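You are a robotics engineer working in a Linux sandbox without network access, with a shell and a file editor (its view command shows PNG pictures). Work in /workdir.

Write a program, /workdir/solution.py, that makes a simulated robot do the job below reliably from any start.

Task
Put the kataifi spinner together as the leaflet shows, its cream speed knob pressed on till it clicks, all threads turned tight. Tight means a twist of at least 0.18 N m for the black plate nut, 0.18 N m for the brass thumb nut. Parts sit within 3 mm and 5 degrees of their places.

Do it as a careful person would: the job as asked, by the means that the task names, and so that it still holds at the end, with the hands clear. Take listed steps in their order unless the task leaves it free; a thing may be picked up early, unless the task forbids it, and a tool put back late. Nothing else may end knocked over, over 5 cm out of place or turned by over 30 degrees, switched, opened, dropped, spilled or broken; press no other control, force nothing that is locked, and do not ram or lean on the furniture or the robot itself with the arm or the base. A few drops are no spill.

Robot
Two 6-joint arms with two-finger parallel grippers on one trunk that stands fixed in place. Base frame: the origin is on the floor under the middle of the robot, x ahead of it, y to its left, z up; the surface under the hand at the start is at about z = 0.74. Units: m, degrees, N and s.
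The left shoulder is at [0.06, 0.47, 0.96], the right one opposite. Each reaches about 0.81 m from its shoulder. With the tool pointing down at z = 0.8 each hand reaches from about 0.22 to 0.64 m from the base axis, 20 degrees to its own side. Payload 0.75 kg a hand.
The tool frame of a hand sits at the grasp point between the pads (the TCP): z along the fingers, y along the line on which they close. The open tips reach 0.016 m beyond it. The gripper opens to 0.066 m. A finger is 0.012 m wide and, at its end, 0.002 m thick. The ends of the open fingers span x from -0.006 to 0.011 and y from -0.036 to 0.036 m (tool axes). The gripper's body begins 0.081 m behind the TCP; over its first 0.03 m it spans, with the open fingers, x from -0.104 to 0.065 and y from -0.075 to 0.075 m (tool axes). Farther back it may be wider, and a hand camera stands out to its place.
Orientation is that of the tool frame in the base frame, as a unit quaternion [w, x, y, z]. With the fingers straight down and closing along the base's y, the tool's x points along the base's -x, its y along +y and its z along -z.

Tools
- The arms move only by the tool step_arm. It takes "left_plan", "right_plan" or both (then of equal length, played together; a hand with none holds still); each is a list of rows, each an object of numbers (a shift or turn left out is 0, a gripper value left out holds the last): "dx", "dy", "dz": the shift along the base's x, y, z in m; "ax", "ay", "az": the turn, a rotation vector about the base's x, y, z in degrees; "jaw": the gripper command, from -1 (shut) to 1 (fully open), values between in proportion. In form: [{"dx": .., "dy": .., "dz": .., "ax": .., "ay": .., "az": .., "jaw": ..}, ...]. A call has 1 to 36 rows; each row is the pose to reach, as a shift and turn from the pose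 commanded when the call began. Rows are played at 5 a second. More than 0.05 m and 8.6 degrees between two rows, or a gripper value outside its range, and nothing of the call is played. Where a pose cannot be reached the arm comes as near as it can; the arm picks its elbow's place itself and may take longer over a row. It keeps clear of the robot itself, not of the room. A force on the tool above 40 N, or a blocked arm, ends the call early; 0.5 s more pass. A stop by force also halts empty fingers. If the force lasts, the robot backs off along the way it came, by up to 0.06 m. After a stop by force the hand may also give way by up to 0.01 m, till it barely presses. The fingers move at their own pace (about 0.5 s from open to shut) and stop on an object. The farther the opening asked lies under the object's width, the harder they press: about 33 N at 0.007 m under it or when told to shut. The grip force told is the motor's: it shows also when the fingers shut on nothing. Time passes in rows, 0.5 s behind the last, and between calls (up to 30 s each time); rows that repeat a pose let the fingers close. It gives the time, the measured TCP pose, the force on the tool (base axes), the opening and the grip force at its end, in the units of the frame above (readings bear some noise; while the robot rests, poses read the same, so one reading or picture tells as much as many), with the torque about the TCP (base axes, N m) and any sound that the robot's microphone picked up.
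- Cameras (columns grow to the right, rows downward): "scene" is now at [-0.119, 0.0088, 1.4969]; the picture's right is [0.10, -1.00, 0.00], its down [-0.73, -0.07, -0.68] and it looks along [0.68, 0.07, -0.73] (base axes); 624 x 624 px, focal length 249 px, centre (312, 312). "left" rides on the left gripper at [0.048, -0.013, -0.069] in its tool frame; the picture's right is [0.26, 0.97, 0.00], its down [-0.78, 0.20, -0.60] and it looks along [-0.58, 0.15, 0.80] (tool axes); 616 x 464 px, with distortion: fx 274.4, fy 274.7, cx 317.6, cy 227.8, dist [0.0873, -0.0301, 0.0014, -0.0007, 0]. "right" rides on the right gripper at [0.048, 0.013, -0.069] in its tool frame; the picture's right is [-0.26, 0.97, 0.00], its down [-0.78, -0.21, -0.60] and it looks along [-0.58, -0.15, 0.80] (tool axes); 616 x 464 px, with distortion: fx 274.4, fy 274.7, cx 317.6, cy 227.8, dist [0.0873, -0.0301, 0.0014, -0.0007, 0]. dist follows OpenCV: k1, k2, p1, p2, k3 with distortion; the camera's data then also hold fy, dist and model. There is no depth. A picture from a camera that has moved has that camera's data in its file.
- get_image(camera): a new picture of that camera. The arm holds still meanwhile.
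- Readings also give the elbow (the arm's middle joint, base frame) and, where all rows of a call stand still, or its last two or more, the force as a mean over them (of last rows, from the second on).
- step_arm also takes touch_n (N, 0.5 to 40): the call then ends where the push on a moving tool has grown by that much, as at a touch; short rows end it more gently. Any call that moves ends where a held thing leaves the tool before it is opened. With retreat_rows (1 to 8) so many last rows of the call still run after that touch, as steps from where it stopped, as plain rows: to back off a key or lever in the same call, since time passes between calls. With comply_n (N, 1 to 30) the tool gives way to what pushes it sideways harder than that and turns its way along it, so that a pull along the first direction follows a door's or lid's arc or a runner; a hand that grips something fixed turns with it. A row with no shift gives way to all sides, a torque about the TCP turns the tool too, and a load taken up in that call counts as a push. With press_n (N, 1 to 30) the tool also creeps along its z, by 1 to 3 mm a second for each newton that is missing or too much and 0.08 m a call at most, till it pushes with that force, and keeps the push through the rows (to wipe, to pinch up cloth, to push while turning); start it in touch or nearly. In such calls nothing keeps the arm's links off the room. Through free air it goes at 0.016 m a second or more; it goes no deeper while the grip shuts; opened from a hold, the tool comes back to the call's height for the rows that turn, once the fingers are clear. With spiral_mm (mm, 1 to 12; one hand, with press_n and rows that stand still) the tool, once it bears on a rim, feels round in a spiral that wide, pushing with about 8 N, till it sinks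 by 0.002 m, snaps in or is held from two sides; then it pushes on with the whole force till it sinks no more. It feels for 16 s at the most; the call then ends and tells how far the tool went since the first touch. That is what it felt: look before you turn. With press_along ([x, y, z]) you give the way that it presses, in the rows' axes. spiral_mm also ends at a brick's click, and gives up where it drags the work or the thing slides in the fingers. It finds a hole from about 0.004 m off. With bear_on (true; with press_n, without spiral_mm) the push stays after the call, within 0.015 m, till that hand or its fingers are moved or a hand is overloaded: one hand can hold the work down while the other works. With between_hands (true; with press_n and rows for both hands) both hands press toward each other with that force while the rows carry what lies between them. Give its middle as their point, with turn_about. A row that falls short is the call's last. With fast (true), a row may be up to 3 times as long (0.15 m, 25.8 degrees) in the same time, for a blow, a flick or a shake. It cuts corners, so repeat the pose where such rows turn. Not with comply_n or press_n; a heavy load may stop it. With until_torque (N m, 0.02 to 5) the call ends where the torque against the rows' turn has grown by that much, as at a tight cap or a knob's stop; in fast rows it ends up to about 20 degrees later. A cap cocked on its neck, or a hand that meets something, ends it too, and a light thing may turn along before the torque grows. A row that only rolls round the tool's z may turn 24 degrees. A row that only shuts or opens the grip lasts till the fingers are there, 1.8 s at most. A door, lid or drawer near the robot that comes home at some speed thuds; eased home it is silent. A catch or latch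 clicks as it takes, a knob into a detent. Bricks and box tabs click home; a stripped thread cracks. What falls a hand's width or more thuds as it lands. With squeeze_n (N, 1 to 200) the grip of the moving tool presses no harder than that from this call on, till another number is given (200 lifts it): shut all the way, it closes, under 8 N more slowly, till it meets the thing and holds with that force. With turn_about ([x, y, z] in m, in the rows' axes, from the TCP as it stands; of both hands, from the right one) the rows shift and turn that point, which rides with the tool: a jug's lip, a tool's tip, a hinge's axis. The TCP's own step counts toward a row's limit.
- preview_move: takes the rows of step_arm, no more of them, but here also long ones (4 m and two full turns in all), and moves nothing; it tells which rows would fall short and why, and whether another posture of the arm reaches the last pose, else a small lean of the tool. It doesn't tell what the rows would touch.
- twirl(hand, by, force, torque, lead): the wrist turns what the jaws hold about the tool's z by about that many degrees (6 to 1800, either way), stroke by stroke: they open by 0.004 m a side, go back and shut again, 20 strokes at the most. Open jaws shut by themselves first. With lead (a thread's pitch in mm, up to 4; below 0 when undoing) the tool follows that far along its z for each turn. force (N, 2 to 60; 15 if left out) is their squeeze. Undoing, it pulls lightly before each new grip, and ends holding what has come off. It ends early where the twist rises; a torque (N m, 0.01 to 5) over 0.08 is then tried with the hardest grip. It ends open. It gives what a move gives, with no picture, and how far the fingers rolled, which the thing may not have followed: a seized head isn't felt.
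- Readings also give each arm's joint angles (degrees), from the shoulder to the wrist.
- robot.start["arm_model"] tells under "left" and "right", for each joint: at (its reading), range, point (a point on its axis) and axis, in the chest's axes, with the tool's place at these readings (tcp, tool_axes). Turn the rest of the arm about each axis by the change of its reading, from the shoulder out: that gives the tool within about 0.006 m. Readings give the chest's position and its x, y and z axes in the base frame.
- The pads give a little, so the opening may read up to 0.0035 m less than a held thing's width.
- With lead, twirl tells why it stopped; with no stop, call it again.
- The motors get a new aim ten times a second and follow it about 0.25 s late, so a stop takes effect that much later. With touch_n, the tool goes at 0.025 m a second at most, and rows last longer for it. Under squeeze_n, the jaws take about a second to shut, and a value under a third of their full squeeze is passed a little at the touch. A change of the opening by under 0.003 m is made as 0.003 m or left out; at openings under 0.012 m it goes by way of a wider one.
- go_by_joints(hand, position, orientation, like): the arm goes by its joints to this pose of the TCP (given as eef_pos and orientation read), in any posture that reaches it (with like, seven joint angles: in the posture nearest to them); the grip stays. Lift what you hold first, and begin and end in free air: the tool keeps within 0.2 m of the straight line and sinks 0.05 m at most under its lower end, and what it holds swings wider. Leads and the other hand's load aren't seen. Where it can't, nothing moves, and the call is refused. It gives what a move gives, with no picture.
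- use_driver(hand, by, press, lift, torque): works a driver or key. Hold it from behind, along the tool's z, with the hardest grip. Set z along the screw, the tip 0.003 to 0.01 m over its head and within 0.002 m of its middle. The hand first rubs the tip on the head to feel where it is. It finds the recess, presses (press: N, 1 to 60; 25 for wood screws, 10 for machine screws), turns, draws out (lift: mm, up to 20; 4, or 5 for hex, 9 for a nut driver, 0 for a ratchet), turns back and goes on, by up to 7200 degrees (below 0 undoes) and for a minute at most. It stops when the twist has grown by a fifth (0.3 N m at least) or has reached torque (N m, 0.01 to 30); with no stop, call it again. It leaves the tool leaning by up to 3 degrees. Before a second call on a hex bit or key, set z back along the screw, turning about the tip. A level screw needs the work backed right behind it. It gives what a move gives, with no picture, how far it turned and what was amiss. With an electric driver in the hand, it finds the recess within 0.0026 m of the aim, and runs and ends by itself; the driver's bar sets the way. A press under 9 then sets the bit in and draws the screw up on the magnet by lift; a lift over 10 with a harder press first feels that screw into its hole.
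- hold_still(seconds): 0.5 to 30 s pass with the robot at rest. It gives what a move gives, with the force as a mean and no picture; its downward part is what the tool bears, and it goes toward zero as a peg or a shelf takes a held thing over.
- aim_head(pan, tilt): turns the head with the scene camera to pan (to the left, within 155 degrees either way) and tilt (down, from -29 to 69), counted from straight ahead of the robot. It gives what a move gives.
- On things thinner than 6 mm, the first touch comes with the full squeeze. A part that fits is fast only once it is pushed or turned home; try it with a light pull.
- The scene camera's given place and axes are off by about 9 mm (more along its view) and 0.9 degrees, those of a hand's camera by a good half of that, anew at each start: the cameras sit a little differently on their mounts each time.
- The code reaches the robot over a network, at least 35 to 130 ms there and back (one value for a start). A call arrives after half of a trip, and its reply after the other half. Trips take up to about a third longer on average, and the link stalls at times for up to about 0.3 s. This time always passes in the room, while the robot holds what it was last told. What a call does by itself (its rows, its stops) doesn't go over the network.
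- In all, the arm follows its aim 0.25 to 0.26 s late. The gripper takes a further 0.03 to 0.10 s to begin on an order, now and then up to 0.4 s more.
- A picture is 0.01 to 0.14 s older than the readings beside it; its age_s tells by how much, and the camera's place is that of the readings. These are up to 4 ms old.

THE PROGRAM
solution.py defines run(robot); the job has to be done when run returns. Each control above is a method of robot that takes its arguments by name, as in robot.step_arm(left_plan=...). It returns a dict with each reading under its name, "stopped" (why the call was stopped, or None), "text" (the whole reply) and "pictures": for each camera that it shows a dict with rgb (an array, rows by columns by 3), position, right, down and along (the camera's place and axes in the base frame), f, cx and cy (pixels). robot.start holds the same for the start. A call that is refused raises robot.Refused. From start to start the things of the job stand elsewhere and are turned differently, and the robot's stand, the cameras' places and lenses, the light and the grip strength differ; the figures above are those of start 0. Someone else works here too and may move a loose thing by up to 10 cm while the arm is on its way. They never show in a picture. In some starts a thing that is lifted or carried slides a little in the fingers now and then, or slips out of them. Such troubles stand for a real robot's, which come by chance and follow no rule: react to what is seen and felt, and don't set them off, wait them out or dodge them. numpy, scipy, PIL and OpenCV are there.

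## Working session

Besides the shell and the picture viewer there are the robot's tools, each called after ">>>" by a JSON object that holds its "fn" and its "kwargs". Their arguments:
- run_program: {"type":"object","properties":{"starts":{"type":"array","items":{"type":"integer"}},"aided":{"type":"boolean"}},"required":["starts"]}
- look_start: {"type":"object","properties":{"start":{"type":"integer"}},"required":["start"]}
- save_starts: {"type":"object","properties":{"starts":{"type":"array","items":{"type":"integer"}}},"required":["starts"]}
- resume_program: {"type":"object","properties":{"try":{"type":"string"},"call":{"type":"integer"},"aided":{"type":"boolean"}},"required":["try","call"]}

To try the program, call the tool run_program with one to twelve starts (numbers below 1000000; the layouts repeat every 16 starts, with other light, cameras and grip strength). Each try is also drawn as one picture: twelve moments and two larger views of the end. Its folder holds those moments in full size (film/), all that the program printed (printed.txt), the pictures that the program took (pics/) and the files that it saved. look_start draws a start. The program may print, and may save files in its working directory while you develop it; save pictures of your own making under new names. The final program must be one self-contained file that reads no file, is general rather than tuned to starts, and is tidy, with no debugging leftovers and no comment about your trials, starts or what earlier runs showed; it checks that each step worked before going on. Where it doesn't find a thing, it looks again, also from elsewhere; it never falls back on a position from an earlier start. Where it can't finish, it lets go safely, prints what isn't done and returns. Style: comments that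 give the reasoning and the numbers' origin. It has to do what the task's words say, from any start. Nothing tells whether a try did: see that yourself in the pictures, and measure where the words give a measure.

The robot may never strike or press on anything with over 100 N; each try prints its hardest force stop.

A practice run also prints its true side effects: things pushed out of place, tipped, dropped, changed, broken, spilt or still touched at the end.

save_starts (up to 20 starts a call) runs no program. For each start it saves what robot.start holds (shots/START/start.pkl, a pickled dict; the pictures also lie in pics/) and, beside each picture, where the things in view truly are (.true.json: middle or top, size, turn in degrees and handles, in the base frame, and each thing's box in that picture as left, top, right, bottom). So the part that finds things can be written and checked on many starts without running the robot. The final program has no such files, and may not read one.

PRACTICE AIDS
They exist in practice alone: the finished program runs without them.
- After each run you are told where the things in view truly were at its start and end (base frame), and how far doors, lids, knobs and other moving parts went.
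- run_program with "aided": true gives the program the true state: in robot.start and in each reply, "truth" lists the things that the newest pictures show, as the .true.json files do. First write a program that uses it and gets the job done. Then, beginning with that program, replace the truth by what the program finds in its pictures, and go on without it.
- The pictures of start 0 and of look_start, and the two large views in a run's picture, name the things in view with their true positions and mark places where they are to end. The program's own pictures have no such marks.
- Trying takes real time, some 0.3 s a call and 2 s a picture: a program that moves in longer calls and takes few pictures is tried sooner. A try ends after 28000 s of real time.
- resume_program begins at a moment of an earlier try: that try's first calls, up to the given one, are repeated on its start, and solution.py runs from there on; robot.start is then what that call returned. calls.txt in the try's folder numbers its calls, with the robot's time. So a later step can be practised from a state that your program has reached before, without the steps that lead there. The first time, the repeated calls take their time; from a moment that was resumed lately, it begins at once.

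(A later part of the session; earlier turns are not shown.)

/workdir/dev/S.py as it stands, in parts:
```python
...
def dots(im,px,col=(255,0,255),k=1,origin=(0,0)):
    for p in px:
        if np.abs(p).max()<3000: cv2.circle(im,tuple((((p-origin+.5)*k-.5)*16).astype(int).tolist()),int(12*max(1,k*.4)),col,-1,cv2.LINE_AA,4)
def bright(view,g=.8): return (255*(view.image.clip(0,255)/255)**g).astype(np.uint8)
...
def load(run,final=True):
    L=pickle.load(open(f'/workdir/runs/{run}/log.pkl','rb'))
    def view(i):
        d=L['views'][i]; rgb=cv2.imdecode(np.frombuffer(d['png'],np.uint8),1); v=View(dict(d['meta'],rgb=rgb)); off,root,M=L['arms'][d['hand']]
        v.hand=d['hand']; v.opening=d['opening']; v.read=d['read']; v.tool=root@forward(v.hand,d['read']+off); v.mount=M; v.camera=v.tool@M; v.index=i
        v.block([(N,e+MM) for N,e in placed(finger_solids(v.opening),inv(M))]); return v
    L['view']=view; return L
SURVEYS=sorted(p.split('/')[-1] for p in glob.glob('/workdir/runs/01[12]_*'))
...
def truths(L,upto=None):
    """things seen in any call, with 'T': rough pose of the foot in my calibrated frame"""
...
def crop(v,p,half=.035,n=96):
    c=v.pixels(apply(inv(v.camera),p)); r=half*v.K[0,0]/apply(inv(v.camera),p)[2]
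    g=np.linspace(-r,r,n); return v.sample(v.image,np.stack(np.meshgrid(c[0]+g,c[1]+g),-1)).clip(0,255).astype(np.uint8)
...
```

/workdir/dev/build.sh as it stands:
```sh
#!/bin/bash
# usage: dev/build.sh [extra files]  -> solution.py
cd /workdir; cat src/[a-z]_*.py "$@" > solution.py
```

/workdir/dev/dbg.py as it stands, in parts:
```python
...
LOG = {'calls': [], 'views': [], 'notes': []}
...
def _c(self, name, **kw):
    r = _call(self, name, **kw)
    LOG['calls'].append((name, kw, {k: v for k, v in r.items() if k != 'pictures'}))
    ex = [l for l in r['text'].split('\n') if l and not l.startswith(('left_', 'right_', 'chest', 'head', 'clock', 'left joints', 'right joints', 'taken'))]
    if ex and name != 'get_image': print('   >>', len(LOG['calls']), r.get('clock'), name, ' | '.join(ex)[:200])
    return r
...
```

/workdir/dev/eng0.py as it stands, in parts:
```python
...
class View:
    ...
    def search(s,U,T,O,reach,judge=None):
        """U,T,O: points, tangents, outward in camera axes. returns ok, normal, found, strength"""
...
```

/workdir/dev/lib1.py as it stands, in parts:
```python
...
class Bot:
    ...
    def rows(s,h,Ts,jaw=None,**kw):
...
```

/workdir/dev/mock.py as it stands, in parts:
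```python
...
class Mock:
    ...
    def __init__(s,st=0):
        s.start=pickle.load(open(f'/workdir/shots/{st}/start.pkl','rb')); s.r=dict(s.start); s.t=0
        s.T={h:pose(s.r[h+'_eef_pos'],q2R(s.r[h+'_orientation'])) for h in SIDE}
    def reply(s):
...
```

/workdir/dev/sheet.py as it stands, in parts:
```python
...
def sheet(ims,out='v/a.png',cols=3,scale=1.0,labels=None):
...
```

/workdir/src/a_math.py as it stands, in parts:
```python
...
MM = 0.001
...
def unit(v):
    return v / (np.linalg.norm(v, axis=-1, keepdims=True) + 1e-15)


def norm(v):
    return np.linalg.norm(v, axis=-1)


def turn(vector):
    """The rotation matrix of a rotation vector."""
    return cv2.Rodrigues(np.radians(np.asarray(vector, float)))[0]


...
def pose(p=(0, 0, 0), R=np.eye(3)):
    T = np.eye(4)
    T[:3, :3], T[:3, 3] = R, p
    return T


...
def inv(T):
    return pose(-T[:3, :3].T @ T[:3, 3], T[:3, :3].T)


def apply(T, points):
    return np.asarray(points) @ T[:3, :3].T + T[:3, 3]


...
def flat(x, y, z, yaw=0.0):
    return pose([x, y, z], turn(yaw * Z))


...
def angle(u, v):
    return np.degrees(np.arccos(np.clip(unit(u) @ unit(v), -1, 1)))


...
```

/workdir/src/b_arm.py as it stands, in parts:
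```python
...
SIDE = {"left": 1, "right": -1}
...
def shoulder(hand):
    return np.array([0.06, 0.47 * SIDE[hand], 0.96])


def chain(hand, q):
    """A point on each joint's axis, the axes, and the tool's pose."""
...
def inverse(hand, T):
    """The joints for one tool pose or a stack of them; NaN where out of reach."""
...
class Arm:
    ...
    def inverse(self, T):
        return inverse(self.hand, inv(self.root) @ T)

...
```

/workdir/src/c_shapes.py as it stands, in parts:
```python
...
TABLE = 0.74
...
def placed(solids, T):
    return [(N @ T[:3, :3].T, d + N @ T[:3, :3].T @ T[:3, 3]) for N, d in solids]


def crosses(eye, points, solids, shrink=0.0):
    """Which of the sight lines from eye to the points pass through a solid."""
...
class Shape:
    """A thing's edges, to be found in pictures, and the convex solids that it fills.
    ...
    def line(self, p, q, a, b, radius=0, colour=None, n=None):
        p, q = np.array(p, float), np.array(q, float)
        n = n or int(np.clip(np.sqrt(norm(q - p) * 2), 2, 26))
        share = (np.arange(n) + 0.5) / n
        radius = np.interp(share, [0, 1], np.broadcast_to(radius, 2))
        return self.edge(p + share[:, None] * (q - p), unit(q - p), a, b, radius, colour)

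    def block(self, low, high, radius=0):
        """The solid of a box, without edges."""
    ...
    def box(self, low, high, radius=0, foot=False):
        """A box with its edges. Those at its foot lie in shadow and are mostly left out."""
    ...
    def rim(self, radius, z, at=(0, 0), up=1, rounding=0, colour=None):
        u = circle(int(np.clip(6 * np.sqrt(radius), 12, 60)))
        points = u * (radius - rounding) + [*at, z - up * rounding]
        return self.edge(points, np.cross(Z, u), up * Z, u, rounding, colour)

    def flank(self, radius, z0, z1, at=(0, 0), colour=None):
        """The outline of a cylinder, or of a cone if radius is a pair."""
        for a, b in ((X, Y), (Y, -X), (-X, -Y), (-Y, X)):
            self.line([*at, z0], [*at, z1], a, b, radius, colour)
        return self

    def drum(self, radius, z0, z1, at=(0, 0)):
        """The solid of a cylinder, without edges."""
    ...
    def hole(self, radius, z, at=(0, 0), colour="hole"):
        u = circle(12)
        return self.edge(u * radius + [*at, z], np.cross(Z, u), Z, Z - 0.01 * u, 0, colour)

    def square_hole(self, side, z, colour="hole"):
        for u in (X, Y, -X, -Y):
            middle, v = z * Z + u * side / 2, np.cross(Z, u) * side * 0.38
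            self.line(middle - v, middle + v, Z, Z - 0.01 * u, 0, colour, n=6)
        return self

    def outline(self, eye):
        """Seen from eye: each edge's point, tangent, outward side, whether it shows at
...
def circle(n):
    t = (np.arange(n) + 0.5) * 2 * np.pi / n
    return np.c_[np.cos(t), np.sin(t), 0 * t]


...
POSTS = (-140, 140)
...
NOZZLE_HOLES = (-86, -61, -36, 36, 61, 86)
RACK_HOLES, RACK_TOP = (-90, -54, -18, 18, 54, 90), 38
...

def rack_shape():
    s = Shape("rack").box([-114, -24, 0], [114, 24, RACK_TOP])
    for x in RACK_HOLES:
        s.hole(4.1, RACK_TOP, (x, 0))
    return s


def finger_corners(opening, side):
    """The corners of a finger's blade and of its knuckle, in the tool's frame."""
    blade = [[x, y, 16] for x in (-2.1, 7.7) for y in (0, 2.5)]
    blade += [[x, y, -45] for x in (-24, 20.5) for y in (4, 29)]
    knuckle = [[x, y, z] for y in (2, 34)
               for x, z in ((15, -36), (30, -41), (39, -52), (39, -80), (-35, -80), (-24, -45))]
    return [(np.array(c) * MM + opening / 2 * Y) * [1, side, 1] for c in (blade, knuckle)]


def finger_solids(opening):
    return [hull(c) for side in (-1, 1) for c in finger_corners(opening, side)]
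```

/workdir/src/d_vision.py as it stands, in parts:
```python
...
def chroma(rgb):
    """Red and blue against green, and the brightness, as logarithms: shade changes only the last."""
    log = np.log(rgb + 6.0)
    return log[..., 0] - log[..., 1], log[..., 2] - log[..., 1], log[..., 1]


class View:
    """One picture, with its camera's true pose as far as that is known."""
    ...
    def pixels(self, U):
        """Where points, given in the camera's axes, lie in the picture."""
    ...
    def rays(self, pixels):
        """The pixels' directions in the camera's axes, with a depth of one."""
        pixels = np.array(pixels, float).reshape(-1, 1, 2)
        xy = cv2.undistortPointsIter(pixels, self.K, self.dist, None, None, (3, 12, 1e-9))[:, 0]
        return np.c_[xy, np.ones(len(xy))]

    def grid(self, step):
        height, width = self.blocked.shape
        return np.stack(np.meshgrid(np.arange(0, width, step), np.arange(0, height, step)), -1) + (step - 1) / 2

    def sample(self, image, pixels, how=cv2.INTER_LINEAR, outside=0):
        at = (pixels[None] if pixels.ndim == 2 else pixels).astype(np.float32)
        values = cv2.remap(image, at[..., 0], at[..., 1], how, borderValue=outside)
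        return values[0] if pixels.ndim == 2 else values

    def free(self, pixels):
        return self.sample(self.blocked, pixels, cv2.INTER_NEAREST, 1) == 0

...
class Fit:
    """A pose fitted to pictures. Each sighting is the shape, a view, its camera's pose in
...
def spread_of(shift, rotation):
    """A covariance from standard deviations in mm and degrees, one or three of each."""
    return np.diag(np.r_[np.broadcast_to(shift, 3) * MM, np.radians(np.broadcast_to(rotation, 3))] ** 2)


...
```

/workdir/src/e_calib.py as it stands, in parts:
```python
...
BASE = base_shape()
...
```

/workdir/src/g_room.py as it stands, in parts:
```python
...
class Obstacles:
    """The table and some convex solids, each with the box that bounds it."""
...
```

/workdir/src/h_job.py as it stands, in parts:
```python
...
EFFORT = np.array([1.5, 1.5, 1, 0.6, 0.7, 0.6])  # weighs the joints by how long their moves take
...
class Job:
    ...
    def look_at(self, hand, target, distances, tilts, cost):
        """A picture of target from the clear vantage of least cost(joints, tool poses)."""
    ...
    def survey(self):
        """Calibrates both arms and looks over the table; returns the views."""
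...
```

```bash
cd /workdir && python - <<'E'
s=open('src/c_shapes.py').read()
old=s[s.index("def rack_shape():"):s.index("def finger_corners")]
new='''def rack_shape():
    s = Shape("rack").box([-115, -24, 0], [115, 24, RACK_TOP])
    for x in RACK_HOLES:
        s.hole(4.1, RACK_TOP, (x, 0))
    return s


def round_shape(colour, radius, height, rounding=0):
    s = Shape(colour).rim(radius, height, rounding=rounding).rim(radius, 0, up=-1)
    return s.flank(radius, 0, height - rounding).drum(radius, 0, height)


def plate_shape():
    s = round_shape("copper", 105, 6).square_hole(10.8, 22)
    return s.rim(15.3, 22, colour="").flank(15.3, 8, 22, colour="").drum(15.3, 6, 22)


def nozzle_shape():
    s = Shape("brass").rim(7, 48).rim(7, 34, up=-1).flank(7, 34, 48).drum(7, 34, 48)
    return s.flank(3.7, 12, 34).flank((1.2, 3.7), 0, 12).drum(3.7, 8, 34).drum(1.5, 0, 8)


def bar_shape():
    s = Shape("grey").box([-155, -20, 0], [155, 20, 10])
    for x in POSTS + NOZZLE_HOLES:
        s.hole(4.4 if x in POSTS else 4.0, 10, (x, 0))
    return s


def hopper_shape():
    s = Shape("white").box([-100, -26, 14], [100, 26, 56])
    for x in POSTS:
        s.hole(4.4, 14, (x, 0))
        s.line([1.107 * x, -25, 14], [1.107 * x, 25, 14], Z, np.sign(x) * X)
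        for y in (-26, 26):
            s.line([0.73 * x, y, 14], [1.1 * x, y, 14], Z, np.sign(y) * Y)
    return s.block([-155, -26, 0], [155, 26, 14])


def lid_shape():
    s = Shape("teal").box([-100, -26, 6], [100, 26, 10]).block([-95, -21, 0], [95, 21, 6])
    s.colour = ""
    return s.box([-20, -7, 10], [20, 7, 28])


SHAPES = {
    "hub": round_shape("black", 22, 14).square_hole(10.8, 14),
    "plate": plate_shape(),
    "plate nut": round_shape("black", 15, 18, 3),
    "sleeve": round_shape("", 11, 62).hole(4.4, 62),
    "bar": bar_shape(),
    "nozzle": nozzle_shape(),
    "hopper": hopper_shape(),
    "thumb nut": round_shape("brass", 13.5, 24, 3),
    "lid": lid_shape(),
    "knob": round_shape("cream", 16, 20),
    "rack": rack_shape(),
}


'''
open('src/c_shapes.py','w').write(s.replace(old,new))
E
cat > /tmp/x.py <<'E'

KIND={'black drive hub':'hub','copper hot plate':'plate','spacer sleeve':'sleeve','brass nozzle':'nozzle','nozzle bar':'bar','white batter hopper':'hopper','hopper lid':'lid','black plate nut':'plate nut','brass thumb nut':'thumb nut','cream speed knob':'knob','nozzle holder':'rack'}
def dev_run(robot):
    job=Job(robot); job.survey()
    seen=[]
    for t in [robot.start.get('truth') or []]+[c[2].get('truth') or [] for c in LOG['calls']]:
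        for o in t:
            if not any(s['name']==o['name'] and norm(np.subtract(s['centre'],o['centre']))<.004 for s in seen): seen.append(dict(o))
    b=[o for o in seen if o['name']=='spinner base'][0]; M=job.base@inv(flat(*b['centre'][:2],TABLE,b['yaw']))
    things=[(Shape().block(-np.array(o['size'])*500-5,np.array(o['size'])*500+5) if o['tilt']<10 else Shape().drum(30,-6,12),M@flat(*o['centre'],o['yaw'])) for o in seen if o is not b]
    things.append((SHAPES['rack'],flat(job.base[0,3]-.2,job.base[1,3],TABLE,90)))
    old=job.obstacles; job.surveyed=True
    def obs(without=()):
        o=old(); o.groups+=Obstacles(things).groups; return o
    job.obstacles=obs
    for hand,kinds in zip(job.hands,(('plate nut','sleeve','nozzle','hub'),('thumb nut','knob','lid','hopper'))):
        for k in kinds:
            c=[o for o in seen if KIND.get(o['name'])==k]
            if not c: continue
            o=min(c,key=lambda o:norm((o['centre']-shoulder(hand.name))[:2]-[.33,0])); p=apply(M,o['centre'])
            for tilts in ((0,10),(60,),(70,75)):
                d=(.13,.16) if k not in('lid','hopper') else (.17,.2)
                def cost(q,tools):
                    cam=tools@hand.eye.mount; u=unit((cam[:,:3,3]-p)[:,:2]); a=np.radians(o['yaw'])
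                    side=np.abs(u@[np.cos(a),np.sin(a)])
                    return norm(cam[:,:3,3]-p)*1000+(60*(side if tilts[0]>65 else 1-side) if tilts[0] else 0)+.1*norm((q-hand.arm.joints)*EFFORT)
                try: v=job.look_at(hand,p,d,tilts,cost)
                except Trouble as e: print(k,e); continue
                if v is not None: LOG['notes'].append((v.index,k,p,o['yaw'],o['tilt']))
E
dev/build.sh dev/dbg.py /tmp/x.py; cat >> dev/mock.py <<'E'
E
python - <<'E'
import re
s=open('/workdir/dev/mock.py').read()
s=s.replace("s.r=dict(s.start); s.t=0","s.r=dict(s.start); s.t=0\n        s.start['truth']=pickle.load(open('/workdir/runs/011_start0/log.pkl','rb'))['truth0']")
open('/workdir/dev/mock.py','w').write(s)
E
python dev/mock.py | tail -5
```

```text
cpu 9 pictures 48
sim time 325.3
```

>>> {"fn": "run_program", "kwargs": {"starts": [20,28], "aided": true}}

```text
start 20: the program ran to its end; ended at 250 s after 134 calls; force stops 0; side effects: none; picture: runs/013_start20/film.png
truly, at the start (base frame, m): spinner base middle [0.524, 0.031, 0.815], turned -96.0 degrees; black drive hub middle [0.306, 0.181, 0.747], turned 140.0 degrees; copper hot plate middle [0.569, 0.379, 0.751], turned -71.0 degrees; spacer sleeve middle [0.366, 0.197, 0.771], turned 53.0 degrees; spacer sleeve middle [0.323, 0.497, 0.771], turned -111.0 degrees; brass nozzle middle [0.379, 0.063, 0.745], turned -155.0 degrees; brass nozzle middle [0.281, 0.021, 0.745], turned 141.0 degrees; brass nozzle middle [0.289, -0.282, 0.746], turned -98.0 degrees; brass nozzle middle [0.286, -0.079, 0.746], turned -108.0 degrees; brass nozzle middle [0.32, 0.265, 0.746], turned -48.0 degrees; brass nozzle middle [0.377, -0.103, 0.746], turned 6.0 degrees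; nozzle bar middle [0.495, -0.225, 0.745], turned 0.0 degrees; white batter hopper middle [0.563, -0.318, 0.768], turned -1.0 degrees; hopper lid middle [0.478, -0.42, 0.754], turned 13.0 degrees; black plate nut middle [0.397, 0.39, 0.749], turned -123.0 degrees; brass thumb nut middle [0.34, -0.383, 0.752], turned 89.0 degrees
truly, at the end (base frame, m): spinner base middle [0.524, 0.031, 0.815], turned -96.0 degrees; black drive hub middle [0.306, 0.181, 0.747], turned 140.0 degrees; copper hot plate middle [0.569, 0.379, 0.751], turned -71.0 degrees; spacer sleeve middle [0.366, 0.197, 0.771], turned 53.0 degrees; spacer sleeve middle [0.323, 0.497, 0.771], turned -111.0 degrees; brass nozzle middle [0.281, 0.021, 0.745], turned 141.0 degrees; brass nozzle middle [0.289, -0.282, 0.746], turned -98.0 degrees; brass nozzle middle [0.286, -0.079, 0.746], turned -108.0 degrees; brass nozzle middle [0.32, 0.265, 0.746], turned -48.0 degrees; nozzle bar middle [0.495, -0.225, 0.745], turned 0.0 degrees; white batter hopper middle [0.563, -0.318, 0.768], turned -1.0 degrees; hopper lid middle [0.478, -0.42, 0.754], turned 13.0 degrees; black plate nut middle [0.397, 0.39, 0.749], turned -123.0 degrees; brass thumb nut middle [0.34, -0.383, 0.752], turned 89.0 degrees; brass thumb nut middle [0.333, -0.487, 0.752], turned 129.0 degrees; cream speed knob middle [0.301, -0.18, 0.75], turned -90.0 degrees
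sleeve found no clear way
   >> 89 162.4 step_arm left hand out of reach, approached as far as the arm can: row 7 (row 7: the arm would meet the robot's body; short by 0.016 m and 2.0 degrees)
   >> 90 163.2 go_by_joints stops so far: 1 | stopped (left hand): the arm was blocked (hand on the robot's body); the commanded pose is now the measured one
   >> 92 164.2 go_by_joints stops so far: 1
   >> 93 169.5 step_arm stops so far: 1
   >> 94 170.3 go_by_joints stops so far: 1
   >> 95 172.7 step_arm stops so far: 1
   >> 96 173.6 go_by_joints stops so far: 1
   >> 98 179.7 step_arm stops so far: 1
   >> 99 180.7 step_arm stops so far: 1
   >> 100 181.5 go_by_joints stops so far: 1
   >> 102 186.5 step_arm stops so far: 1
   >> 103 192.5 step_arm stops so far: 1
   >> 104 193.3 go_by_joints stops so far: 1
   >> 106 199.4 step_arm stops so far: 1
   >> 107 200.3 go_by_joints stops so far: 1
   >> 109 205.3 step_arm stops so far: 1
   >> 110 206.1 go_by_joints stops so far: 1
   >> 112 211.1 step_arm right hand out of reach, approached as far as the arm can: row 21 (row 21: the arm would meet the robot's body; short by 0.01 m and 7.0 degrees) | stops so far: 1
   >> 113 211.9 go_by_joints stops so far: 2 | stopped (right hand): the arm was blocked (hand on the robot's body); the commanded pose is now the measured one
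   >> 115 212.9 go_by_joints stops so far: 2
   >> 116 218.4 step_arm stops so far: 2
   >> 117 219.2 go_by_joints stops so far: 2
   >> 119 226.2 step_arm stops so far: 2
   >> 120 227.0 go_by_joints stops so far: 2
   >> 122 231.0 step_arm stops so far: 2
   >> 123 231.8 go_by_joints stops so far: 2
   >> 125 235.8 step_arm stops so far: 2
   >> 126 236.6 go_by_joints stops so far: 2
   >> 128 242.4 step_arm stops so far: 2
   >> 129 244.2 step_arm stops so far: 2
   >> 130 245.0 go_by_joints stops so far: 2
   >> 132 249.4 step_arm stops so far: 2
   >> 133 250.3 go_by_joints stops so far: 2
cpu 6 pictures 39

start 28: the program ran to its end; ended at 270 s after 148 calls; force stops 0; side effects: none; picture: runs/013_start28/film.png
truly, at the start (base frame, m): spinner base middle [0.529, -0.113, 0.815], turned -94.0 degrees; black drive hub middle [0.383, 0.161, 0.747], turned -147.0 degrees; copper hot plate middle [0.539, 0.196, 0.751], turned -89.0 degrees; spacer sleeve middle [0.557, 0.36, 0.771], turned 54.0 degrees; spacer sleeve middle [0.417, 0.356, 0.771], turned -48.0 degrees; brass nozzle middle [0.295, 0.194, 0.745], turned 94.0 degrees; brass nozzle middle [0.381, -0.025, 0.745], turned 111.0 degrees; brass nozzle middle [0.335, 0.079, 0.746], turned -42.0 degrees; brass nozzle middle [0.372, -0.135, 0.746], turned -180.0 degrees; brass nozzle middle [0.381, -0.218, 0.745], turned -12.0 degrees; nozzle bar middle [0.488, -0.33, 0.745], turned 0.0 degrees; white batter hopper middle [0.554, -0.424, 0.768], turned -1.0 degrees; hopper lid middle [0.522, -0.515, 0.754], turned -12.0 degrees; black plate nut middle [0.312, 0.239, 0.749], turned -135.0 degrees; brass thumb nut middle [0.373, -0.573, 0.752], turned -58.0 degrees; brass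 thumb nut middle [0.472, -0.608, 0.752], turned 95.0 degrees
truly, at the end (base frame, m): spinner base middle [0.529, -0.113, 0.815], turned -94.0 degrees; black drive hub middle [0.383, 0.161, 0.747], turned -147.0 degrees; copper hot plate middle [0.539, 0.196, 0.751], turned -89.0 degrees; spacer sleeve middle [0.557, 0.36, 0.771], turned 54.0 degrees; spacer sleeve middle [0.417, 0.356, 0.771], turned -48.0 degrees; brass nozzle middle [0.295, 0.194, 0.745], turned 94.0 degrees; brass nozzle middle [0.381, -0.025, 0.745], turned 111.0 degrees; brass nozzle middle [0.335, 0.079, 0.746], turned -42.0 degrees; brass nozzle middle [0.381, -0.218, 0.745], turned -12.0 degrees; nozzle bar middle [0.488, -0.33, 0.745], turned 0.0 degrees; white batter hopper middle [0.637, -0.404, 0.768], turned -1.0 degrees; hopper lid middle [0.522, -0.515, 0.754], turned -12.0 degrees; black plate nut middle [0.312, 0.239, 0.749], turned -135.0 degrees; brass thumb nut middle [0.373, -0.573, 0.752], turned -58.0 degrees; brass thumb nut middle [0.472, -0.608, 0.752], turned 95.0 degrees; cream speed knob middle [0.347, -0.426, 0.75], turned -161.0 degrees
   >> 82 144.7 step_arm left hand out of reach, approached as far as the arm can: row 22 (row 22: the arm would meet the robot's body; short by 0.013 m and 6.0 degrees)
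   >> 83 148.6 step_arm left hand out of reach, approached as far as the arm can: row 16 (row 16: joint 6 at its end (1 is at the shoulder); short by 0.016 m and 7.0 degrees)
sleeve found no clear way
   >> 98 175.7 step_arm left hand out of reach, approached as far as the arm can: row 8 (row 8: the arm would meet the robot's body; short by 0.007 m and 6.0 degrees)
   >> 99 176.5 go_by_joints stops so far: 1 | stopped (left hand): the arm was blocked (hand on the robot's body); the commanded pose is now the measured one
   >> 101 177.5 go_by_joints stops so far: 1
   >> 102 181.6 step_arm stops so far: 1
   >> 103 182.4 go_by_joints stops so far: 1
   >> 105 188.1 step_arm stops so far: 1
   >> 106 188.9 go_by_joints stops so far: 1
   >> 108 194.8 step_arm stops so far: 1
   >> 109 195.7 go_by_joints stops so far: 1
   >> 110 197.9 step_arm stops so far: 1
   >> 111 198.8 go_by_joints stops so far: 1
   >> 113 203.0 step_arm stops so far: 1
   >> 114 203.8 go_by_joints stops so far: 1
   >> 116 212.1 step_arm stops so far: 1
   >> 117 213.1 step_arm stops so far: 1
   >> 118 214.0 go_by_joints stops so far: 1
   >> 120 218.7 step_arm stops so far: 1
   >> 121 219.5 go_by_joints stops so far: 1
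   >> 123 225.9 step_arm stops so far: 1
   >> 124 226.7 go_by_joints stops so far: 1
   >> 126 230.6 step_arm stops so far: 1
   >> 127 231.5 go_by_joints stops so far: 1
   >> 129 235.1 step_arm stops so far: 1
   >> 130 236.0 go_by_joints stops so far: 1
   >> 132 241.3 step_arm stops so far: 1
   >> 133 242.9 step_arm stops so far: 1
   >> 134 243.8 go_by_joints stops so far: 1
   >> 136 248.0 step_arm stops so far: 1
   >> 137 248.8 go_by_joints stops so far: 1
   >> 139 252.5 step_arm stops so far: 1
   >> 140 253.4 go_by_joints stops so far: 1
   >> 142 258.6 step_arm stops so far: 1
   >> 143 259.5 go_by_joints stops so far: 1
   >> 145 267.7 step_arm stops so far: 1
   >> 146 268.8 step_arm stops so far: 1
   >> 147 269.6 go_by_joints stops so far: 1
cpu 7 pictures 43
```

```bash
cd /workdir && sed -i "s/'right joints', 'taken'))\]/'right joints', 'taken', 'stops so far'))]/" dev/dbg.py && cd dev && cat > t.py <<'E'
from S import *
for r,ks in (('013_start20',(89,112)),('013_start28',(82,83,98))):
    L=load(r)
    for k in ks:
        n,kw,rep=L['calls'][k-1]; h='left' if 'left_plan' in kw else 'right'; rows=kw[h+'_plan']
        j=k-2
        while 'left_eef_pos' not in L['calls'][j][2]: j-=1
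        p=L['calls'][j][2]; T0=pose(p[h+'_eef_pos'],Rotation.from_quat(np.roll(p[h+'_orientation'],-1)).as_matrix())
        import re; m=int(re.search(r'row (\d+)',rep['text']).group(1))
        print(r,k,h,len(rows))
        for i in sorted({max(m-3,0),m-1,len(rows)-1}):
            w=rows[i]; T=pose(T0[:3,3]+[w['dx'],w['dy'],w['dz']],turn([w['ax'],w['ay'],w['az']])@T0[:3,:3]); q=inverse(h,T); P=chain(h,q)[0]
            print('   ',i+1,q.round(),'tcp',(T[:3,3]*1000).round(),'wrist',(P[3]*1000).round(),'d405',(apply(T,[-.1,0,-.11])*1000).round())
        print('    end',rep[h+'_joint angles'])
E
python t.py; ls ../runs/013_start20/film | head -20
```

```text
013_start20 89 left 7
    5 [ -70.   12.  138.   97.   34. -119.] tcp [290. 161. 845.] wrist [152. 213. 981.] d405 [264. 138. 990.]
    7 [ -70.   22.  138.   97.   34. -120.] tcp [281. 189. 781.] wrist [152. 216. 932.] d405 [264. 142. 921.]
    end [69.4, 19.2, 0.0, 138.5, -97.9, 34.2, 120.8]
013_start20 112 right 22
    19 [ 79.  32. 115. -65.  69. 128.] tcp [ 290. -160.  826.] wrist [ 130. -102.  929.] d405 [ 259. -118.  965.]
    21 [ 83.  31. 120. -72.  65. 125.] tcp [ 273. -150.  824.] wrist [ 103. -123.  925.] d405 [ 232. -105.  959.]
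    22 [ 83.  37. 120. -72.  65. 125.] tcp [ 273. -165.  788.] wrist [ 104. -126.  888.] d405 [ 233. -106.  919.]
    end [80.0, 31.7, 0.0, 116.6, -67.8, 65.9, 124.8]
013_start28 82 left 30
    20 [ -53.   -6.  142.   11.   46. -141.] tcp [222. 302. 849.] wrist [ 203.  281. 1047.] d405 [228. 388. 970.]
    22 [ -50.   -3.  143.    1.   46. -141.] tcp [200. 305. 834.] wrist [ 212.  289. 1033.] d405 [205. 396. 952.]
    30 [ -39.    7.  148.  -42.   47. -142.] tcp [142. 276. 811.] wrist [235. 329. 980.] d405 [124. 375. 921.]
    end [52.2, -4.2, 0.0, 140.4, -7.3, 47.5, 144.1]
013_start28 83 left 16
    14 [ -19.   21.  118.  -37.   61. -174.] tcp [329. 266. 829.] wrist [402. 352. 994.] d405 [276. 323. 956.]
    16 [ -13.   24.  117.  -41.   60. -180.] tcp [354. 285. 818.] wrist [416. 386. 979.] d405 [298. 329. 949.]
    end [16.0, 22.4, 0.0, 118.8, 39.4, 60.0, 175.3]
013_start28 98 left 11
    6 [ -76.   37.  101.   47.   78. -122.] tcp [282. 160. 819.] wrist [161.  55. 938.] d405 [281. 111. 959.]
    8 [ -81.   36.  110.   55.   74. -123.] tcp [266. 161. 811.] wrist [118.  80. 919.] d405 [247. 105. 948.]
    11 [ -89.   35.  122.   69.   67. -125.] tcp [235. 164. 798.] wrist [ 64. 131. 897.] d405 [193. 104. 928.]
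    end [78.5, 37.2, 0.0, 105.9, -52.2, 75.2, 122.5]
00_0s.png
01_20s.png
02_40s.png
03_58s.png
04_76s.png
05_93s.png
06_105s.png
07_125s.png
08_151s.png
09_180s.png
10_218s.png
11_250s.png
```

View /workdir/runs/013_start20/film.png

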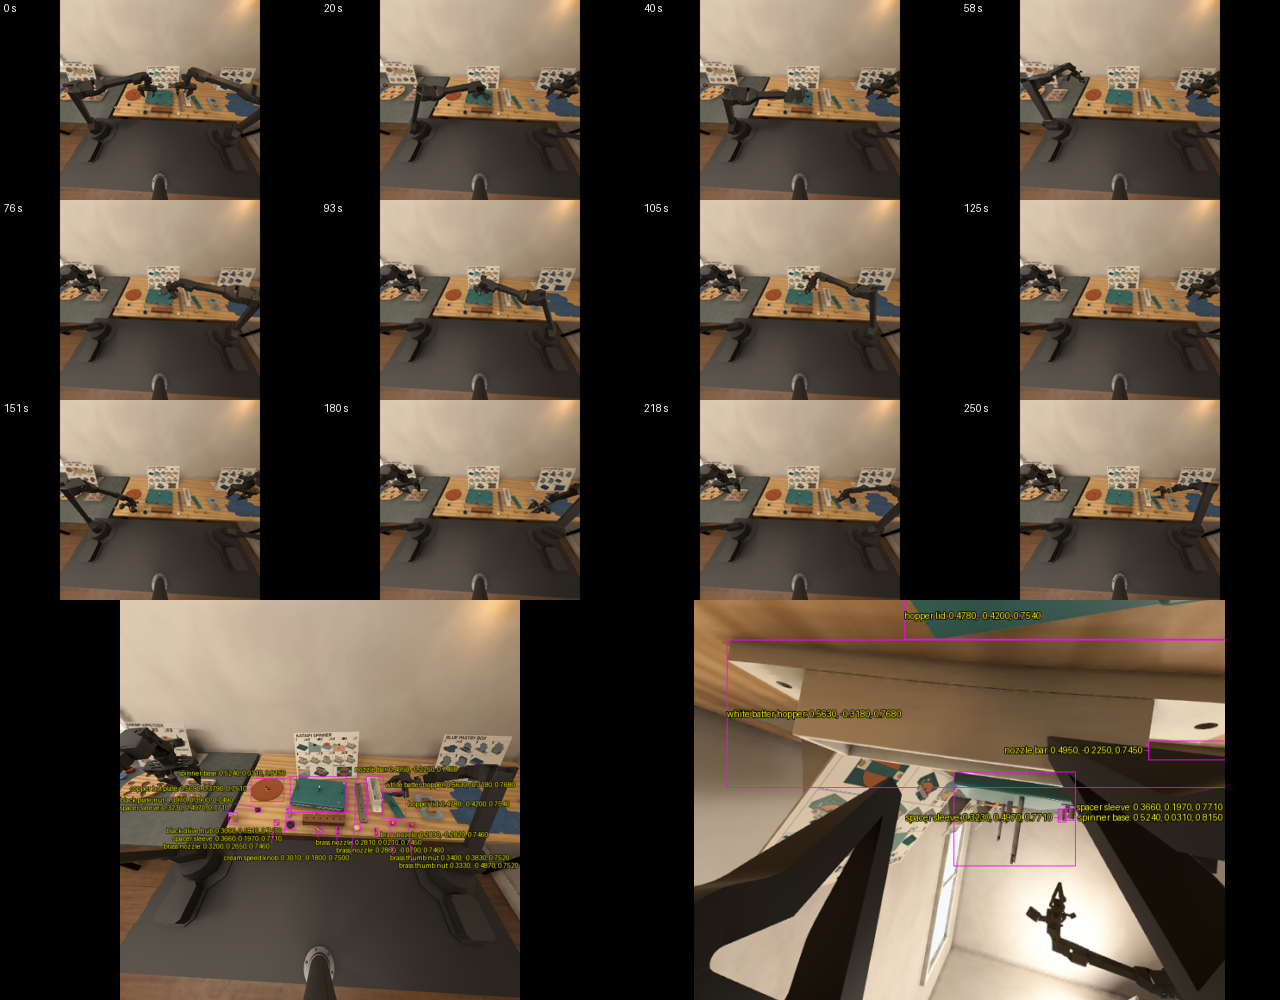

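```bash
cd /workdir/dev && cat > t.py <<'E'
from S import *
st=pickle.load(open('../shots/4/start.pkl','rb')); v=View(st['pictures']['scene']); im=bright(v)
L=load('011_start10'); w=L['view'](17); im2=bright(w,.6)
for x,z,c in ((.19,.833,(255,0,255)),(.15,.833,(0,255,255))):
    P=np.c_[np.full(40,x),np.linspace(-.7,.7,40),np.full(40,z)]
    dots(im,v.pixels(apply(inv(v.camera),P)),c); dots(im2,w.pixels(apply(inv(w.camera),P[8:24])),c)
print(w.camera[:3,3])
sheet([im[160:],im2],cols=2,out='v/b.png')
ims=[];lab=[]
for r in ('013_start20','013_start28'):
    L=load(r)
    for i,k,p,yaw,tilt in L['notes']:
        v=L['view'](i)
        if k in('lid','hopper','hub'): continue
        ims.append(crop(v,p,.034,200)); lab.append(f'{r[-2:]} {i} {k} {angle(v.camera[:3,3]-p,Z):.0f}')
sheet(ims,cols=7,labels=lab)
E
python t.py
```

```text
[ 0.35 -0.07  1.06]
```

View /workdir/v/a.png

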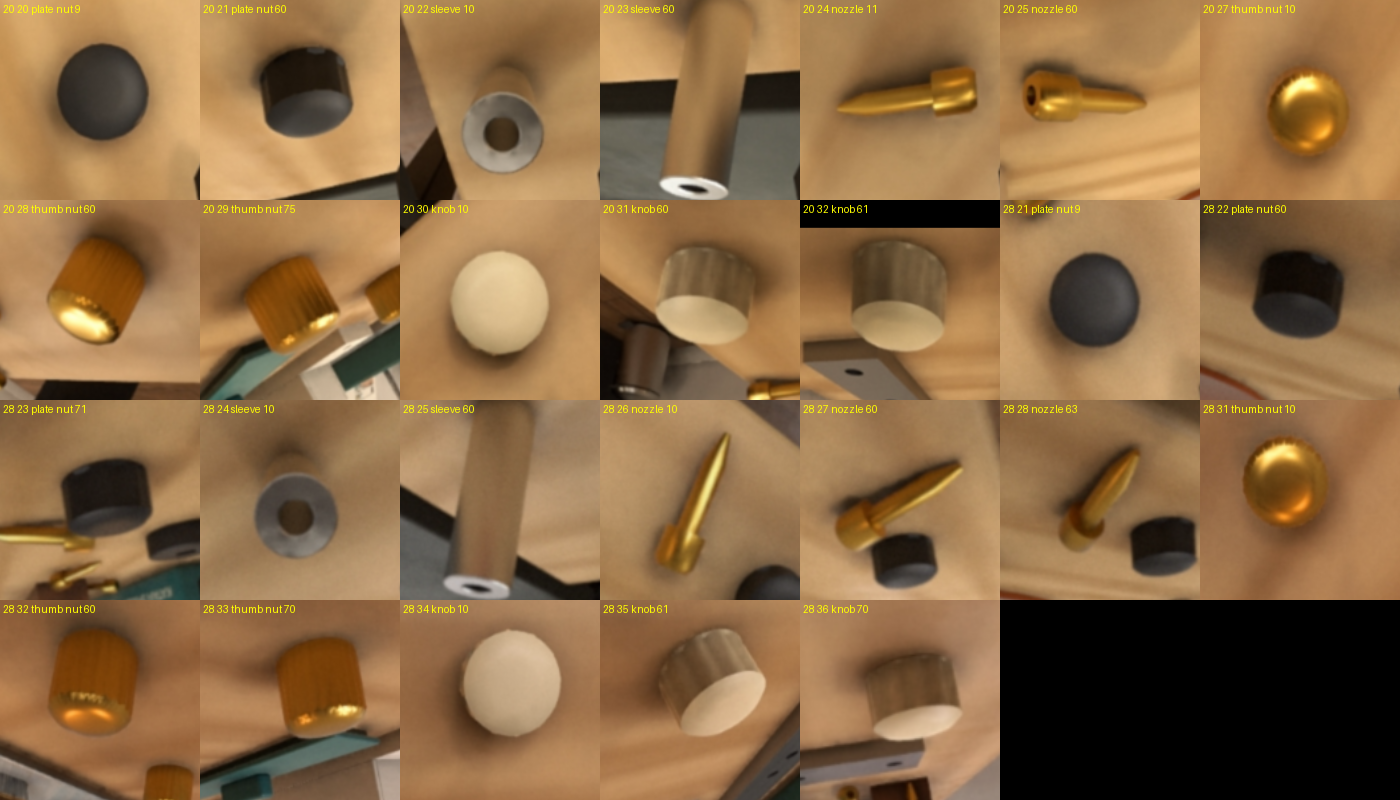

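View /workdir/v/b.png

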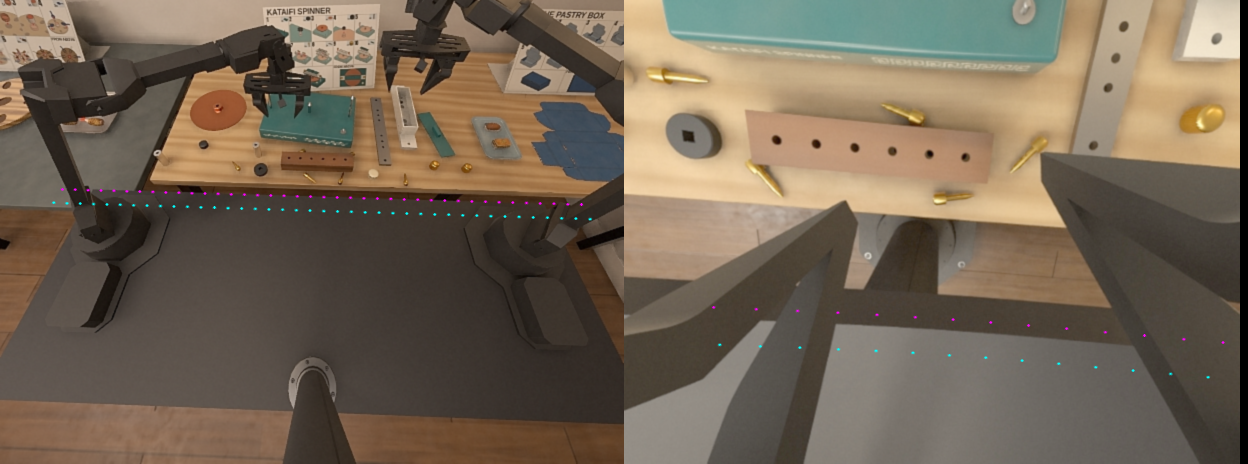

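```bash
cd /workdir/dev
cat >> S.py <<'E'
def wood_of(V,base):
    cs=[]
    for v in V:
        px=v.grid(8).reshape(-1,2); d=v.rays(px)@v.camera[:3,:3].T; P=v.camera[:3,3]+d*((TABLE-v.camera[2,3])/np.minimum(d[:,2],-1e-3))[:,None]
        b=P-base[:3,3]; ok=v.free(px)&(b[:,0]>-.26)&(b[:,0]<.15)&(np.abs(b[:,1])<.5)
        c=np.stack(chroma(v.sample(v.image,px[ok])),-1); cs.append(c[(c[:,0]>-.05)&(c[:,1]<-.12)])
    return np.median(np.concatenate(cs),0)
E
cat > t.py <<'E'
from S import *
import collections
D=collections.defaultdict(list); rng=np.random.default_rng(0)
for r in SURVEYS:
    L=load(r); t=truths(L); V=[L['view'](i) for i in range(4,min(len(L['views']),21))]
    W={h:wood_of([v for v in V if v.hand==h],L['base']) for h in SIDE}
    solids=placed(BASE.solids,L['base'])+[s for o in t if o['kind'] in SHAPES and o['kind']!='nozzle' for s in placed(SHAPES[o['kind']].solids,o['T'])]
    rack=flat(L['base'][0,3]-.202,L['base'][1,3],TABLE,90)
    for v in V:
        for o in t+[dict(kind='rack',T=rack),dict(kind='wood',T=flat(*L['base'][:2,3],TABLE))]:
            k=o['kind']; u=rng.uniform(-1,1,(30,2)); c=circle(30)
            P={'hub':c*14+14*Z,'plate nut':c*7+18*Z,'plate':c*70+6*Z,'sleeve':c*7.5+62*Z,'bar':np.c_[u*[150,3]+[0,11],u[:,0]*0+10],'hopper':np.c_[u*[10,18]+[120,0],u[:,0]*0+14],'lid':np.c_[u*[20,18]+[65,0],u[:,0]*0+10],
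               'thumb nut':c*7+22*Z,'knob':c*9+20*Z,'rack':np.c_[u*[70,2]+[0,10],u[:,0]*0+38],'wood':np.c_[u*[200,500]-[50,0],u[:,0]*0],'base':np.c_[u*[100,80],u[:,0]*0+50]}.get(k)
            if P is None: continue
            P=apply(o['T'],P*MM); U=apply(inv(v.camera),P); px=v.pixels(U)
            ok=(U[:,2]>.05)&(norm(U[:,:2])<1.2*U[:,2])&v.free(px)&~crosses(v.camera[:3,3],P,solids+placed(SHAPES['rack'].solids,rack),1*MM)&(norm(U)<.42)
            if ok.any(): D[k]+=list(np.stack(chroma(v.sample(v.image,px[ok])),-1)-W[v.hand])
for k,d in D.items():
    d=np.array(d); print(f'{k:10s}',len(d),*[np.percentile(d[:,j],[3,15,50,85,97]).round(2) for j in range(3)])
E
python t.py
```

```text
base       4932 [-0.86 -0.81 -0.76 -0.69 -0.43] [0.29 0.32 0.34 0.36 0.37] [-0.32 -0.23 -0.15 -0.05  0.09]
hub        1803 [-0.23 -0.22 -0.2  -0.17 -0.1 ] [0.2  0.31 0.33 0.35 0.37] [-0.97 -0.84 -0.69 -0.41 -0.27]
wood       815 [-0.09 -0.04 -0.    0.05  0.17] [-0.13 -0.07 -0.    0.06  0.13] [-0.71 -0.33  0.08  0.28  0.38]
bar        1596 [-0.24 -0.22 -0.14 -0.07 -0.05] [0.11 0.15 0.25 0.34 0.37] [-0.29 -0.19 -0.06  0.18  0.44]
rack       2848 [-0.04 -0.01  0.1   0.17  0.2 ] [-0.08 -0.04  0.03  0.08  0.12] [-0.52 -0.35 -0.2   0.06  0.25]
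plate      820 [0.28 0.32 0.35 0.36 0.37] [-0.19 -0.17 -0.15 -0.12 -0.08] [-0.53 -0.45 -0.36 -0.23 -0.02]
sleeve     1974 [-0.31 -0.26 -0.2  -0.12 -0.  ] [0.01 0.23 0.32 0.39 0.44] [-0.54  0.16  0.41  0.71  0.89]
plate nut  883 [-0.23 -0.22 -0.19 -0.17 -0.06] [0.11 0.31 0.34 0.35 0.37] [-0.9  -0.77 -0.57 -0.34 -0.02]
lid        677 [-0.84 -0.81 -0.74 -0.56 -0.51] [0.25 0.27 0.31 0.33 0.34] [-0.38 -0.3  -0.2  -0.11 -0.03]
hopper     357 [-0.18 -0.18 -0.16 -0.14 -0.12] [0.17 0.19 0.22 0.25 0.27] [0.09 0.17 0.28 0.4  0.47]
knob       373 [-0.29 -0.2  -0.14 -0.12 -0.06] [0.05 0.1  0.12 0.16 0.17] [0.2  0.38 0.47 0.55 0.58]
```

```bash
cd /workdir/dev && cat > t.py <<'E'
from S import *
def grid(o,x0,y0,s,step=5):
    h,w=o.shape[:2]
    for g in range(-100,101,step):
        c=int(round((g-x0)/s)); 
        if 0<=c<w: o[::5,c]=(0,255,255); g%10 or cv2.putText(o,str(g),(c-8,10),0,.35,(255,0,0))
        c=int(round((y0-g)/s))
        if 0<=c<h: o[c,::5]=(0,255,255); g%10 or cv2.putText(o,str(g),(0,c),0,.35,(255,0,0))
    return o
def rect(v,O,a,b,x0,x1,y0,y1,s=.15):
    u,w=np.meshgrid(np.arange(x0,x1,s),np.arange(y1,y0,-s)); P=O+(u[...,None]*a+w[...,None]*b)*MM
    return grid(v.sample(bright(v),v.pixels(apply(inv(v.camera),P)),cv2.INTER_CUBIC).copy(),x0,y1,s)
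ims=[]
for r in ('013_start20','013_start28'):
    L=load(r)
    for i,k,p,yaw,tilt in L['notes']:
        v=L['view'](i)
        if k=='nozzle' and angle(v.camera[:3,3]-p,Z)<20: a=turn(yaw*Z)@X; ims.append(rect(v,p,a,np.cross(Z,a),-32,32,-16,16)); print(yaw,tilt)
L=load('013_start28'); N={n[0]:n for n in L['notes']}
for top,side in ((21,23),(31,33),(34,36)):
    k=N[top][1]; p=N[top][2]; V=[L['view'](i) for i in range(top,side+1)]
    f=Fit(flat(*p[:2],TABLE),spread_of([5,5,1],.01),[(SHAPES[k],v,v.camera,()) for v in V],(20,12,8,5,3)); O=f.pose[:3,3]; print(k,O*1000,f.share)
    v=V[-1]; d=unit((v.camera[:3,3]-O)*[1,1,0]); o=rect(v,O,np.cross(Z,d),Z,-32,32,-10,32)
    P,_,_,sh,_=SHAPES[k].outline((inv(f.pose)@v.camera)[:3,3]); P=apply(f.pose,P[sh]); c=v.camera[:3,3]; Q=c+(P-c)*(((O-c)@d)/((P-c)@d))[:,None]-O
    dots(o,np.c_[(Q@np.cross(Z,d)/MM+32)/.15,(32-Q[:,2]/MM)/.15],(255,0,255),1); ims.append(o)
sheet(ims,cols=3)
L=load('013_start28'); ims=[bright(L['view'](n[0])) for n in L['notes'] if n[1] in('lid','hopper')]; sheet(ims[:4],cols=2,out='v/b.png',scale=.8)
E
python t.py
```

```text
-48.0 82
94.0 82
plate nut [323.3  232.98 740.4 ] 0.5670103092783505
thumb nut [ 374.87 -577.12  740.03] 0.55
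knob [ 350.18 -428.42  737.84] 0.5912408759124088
```

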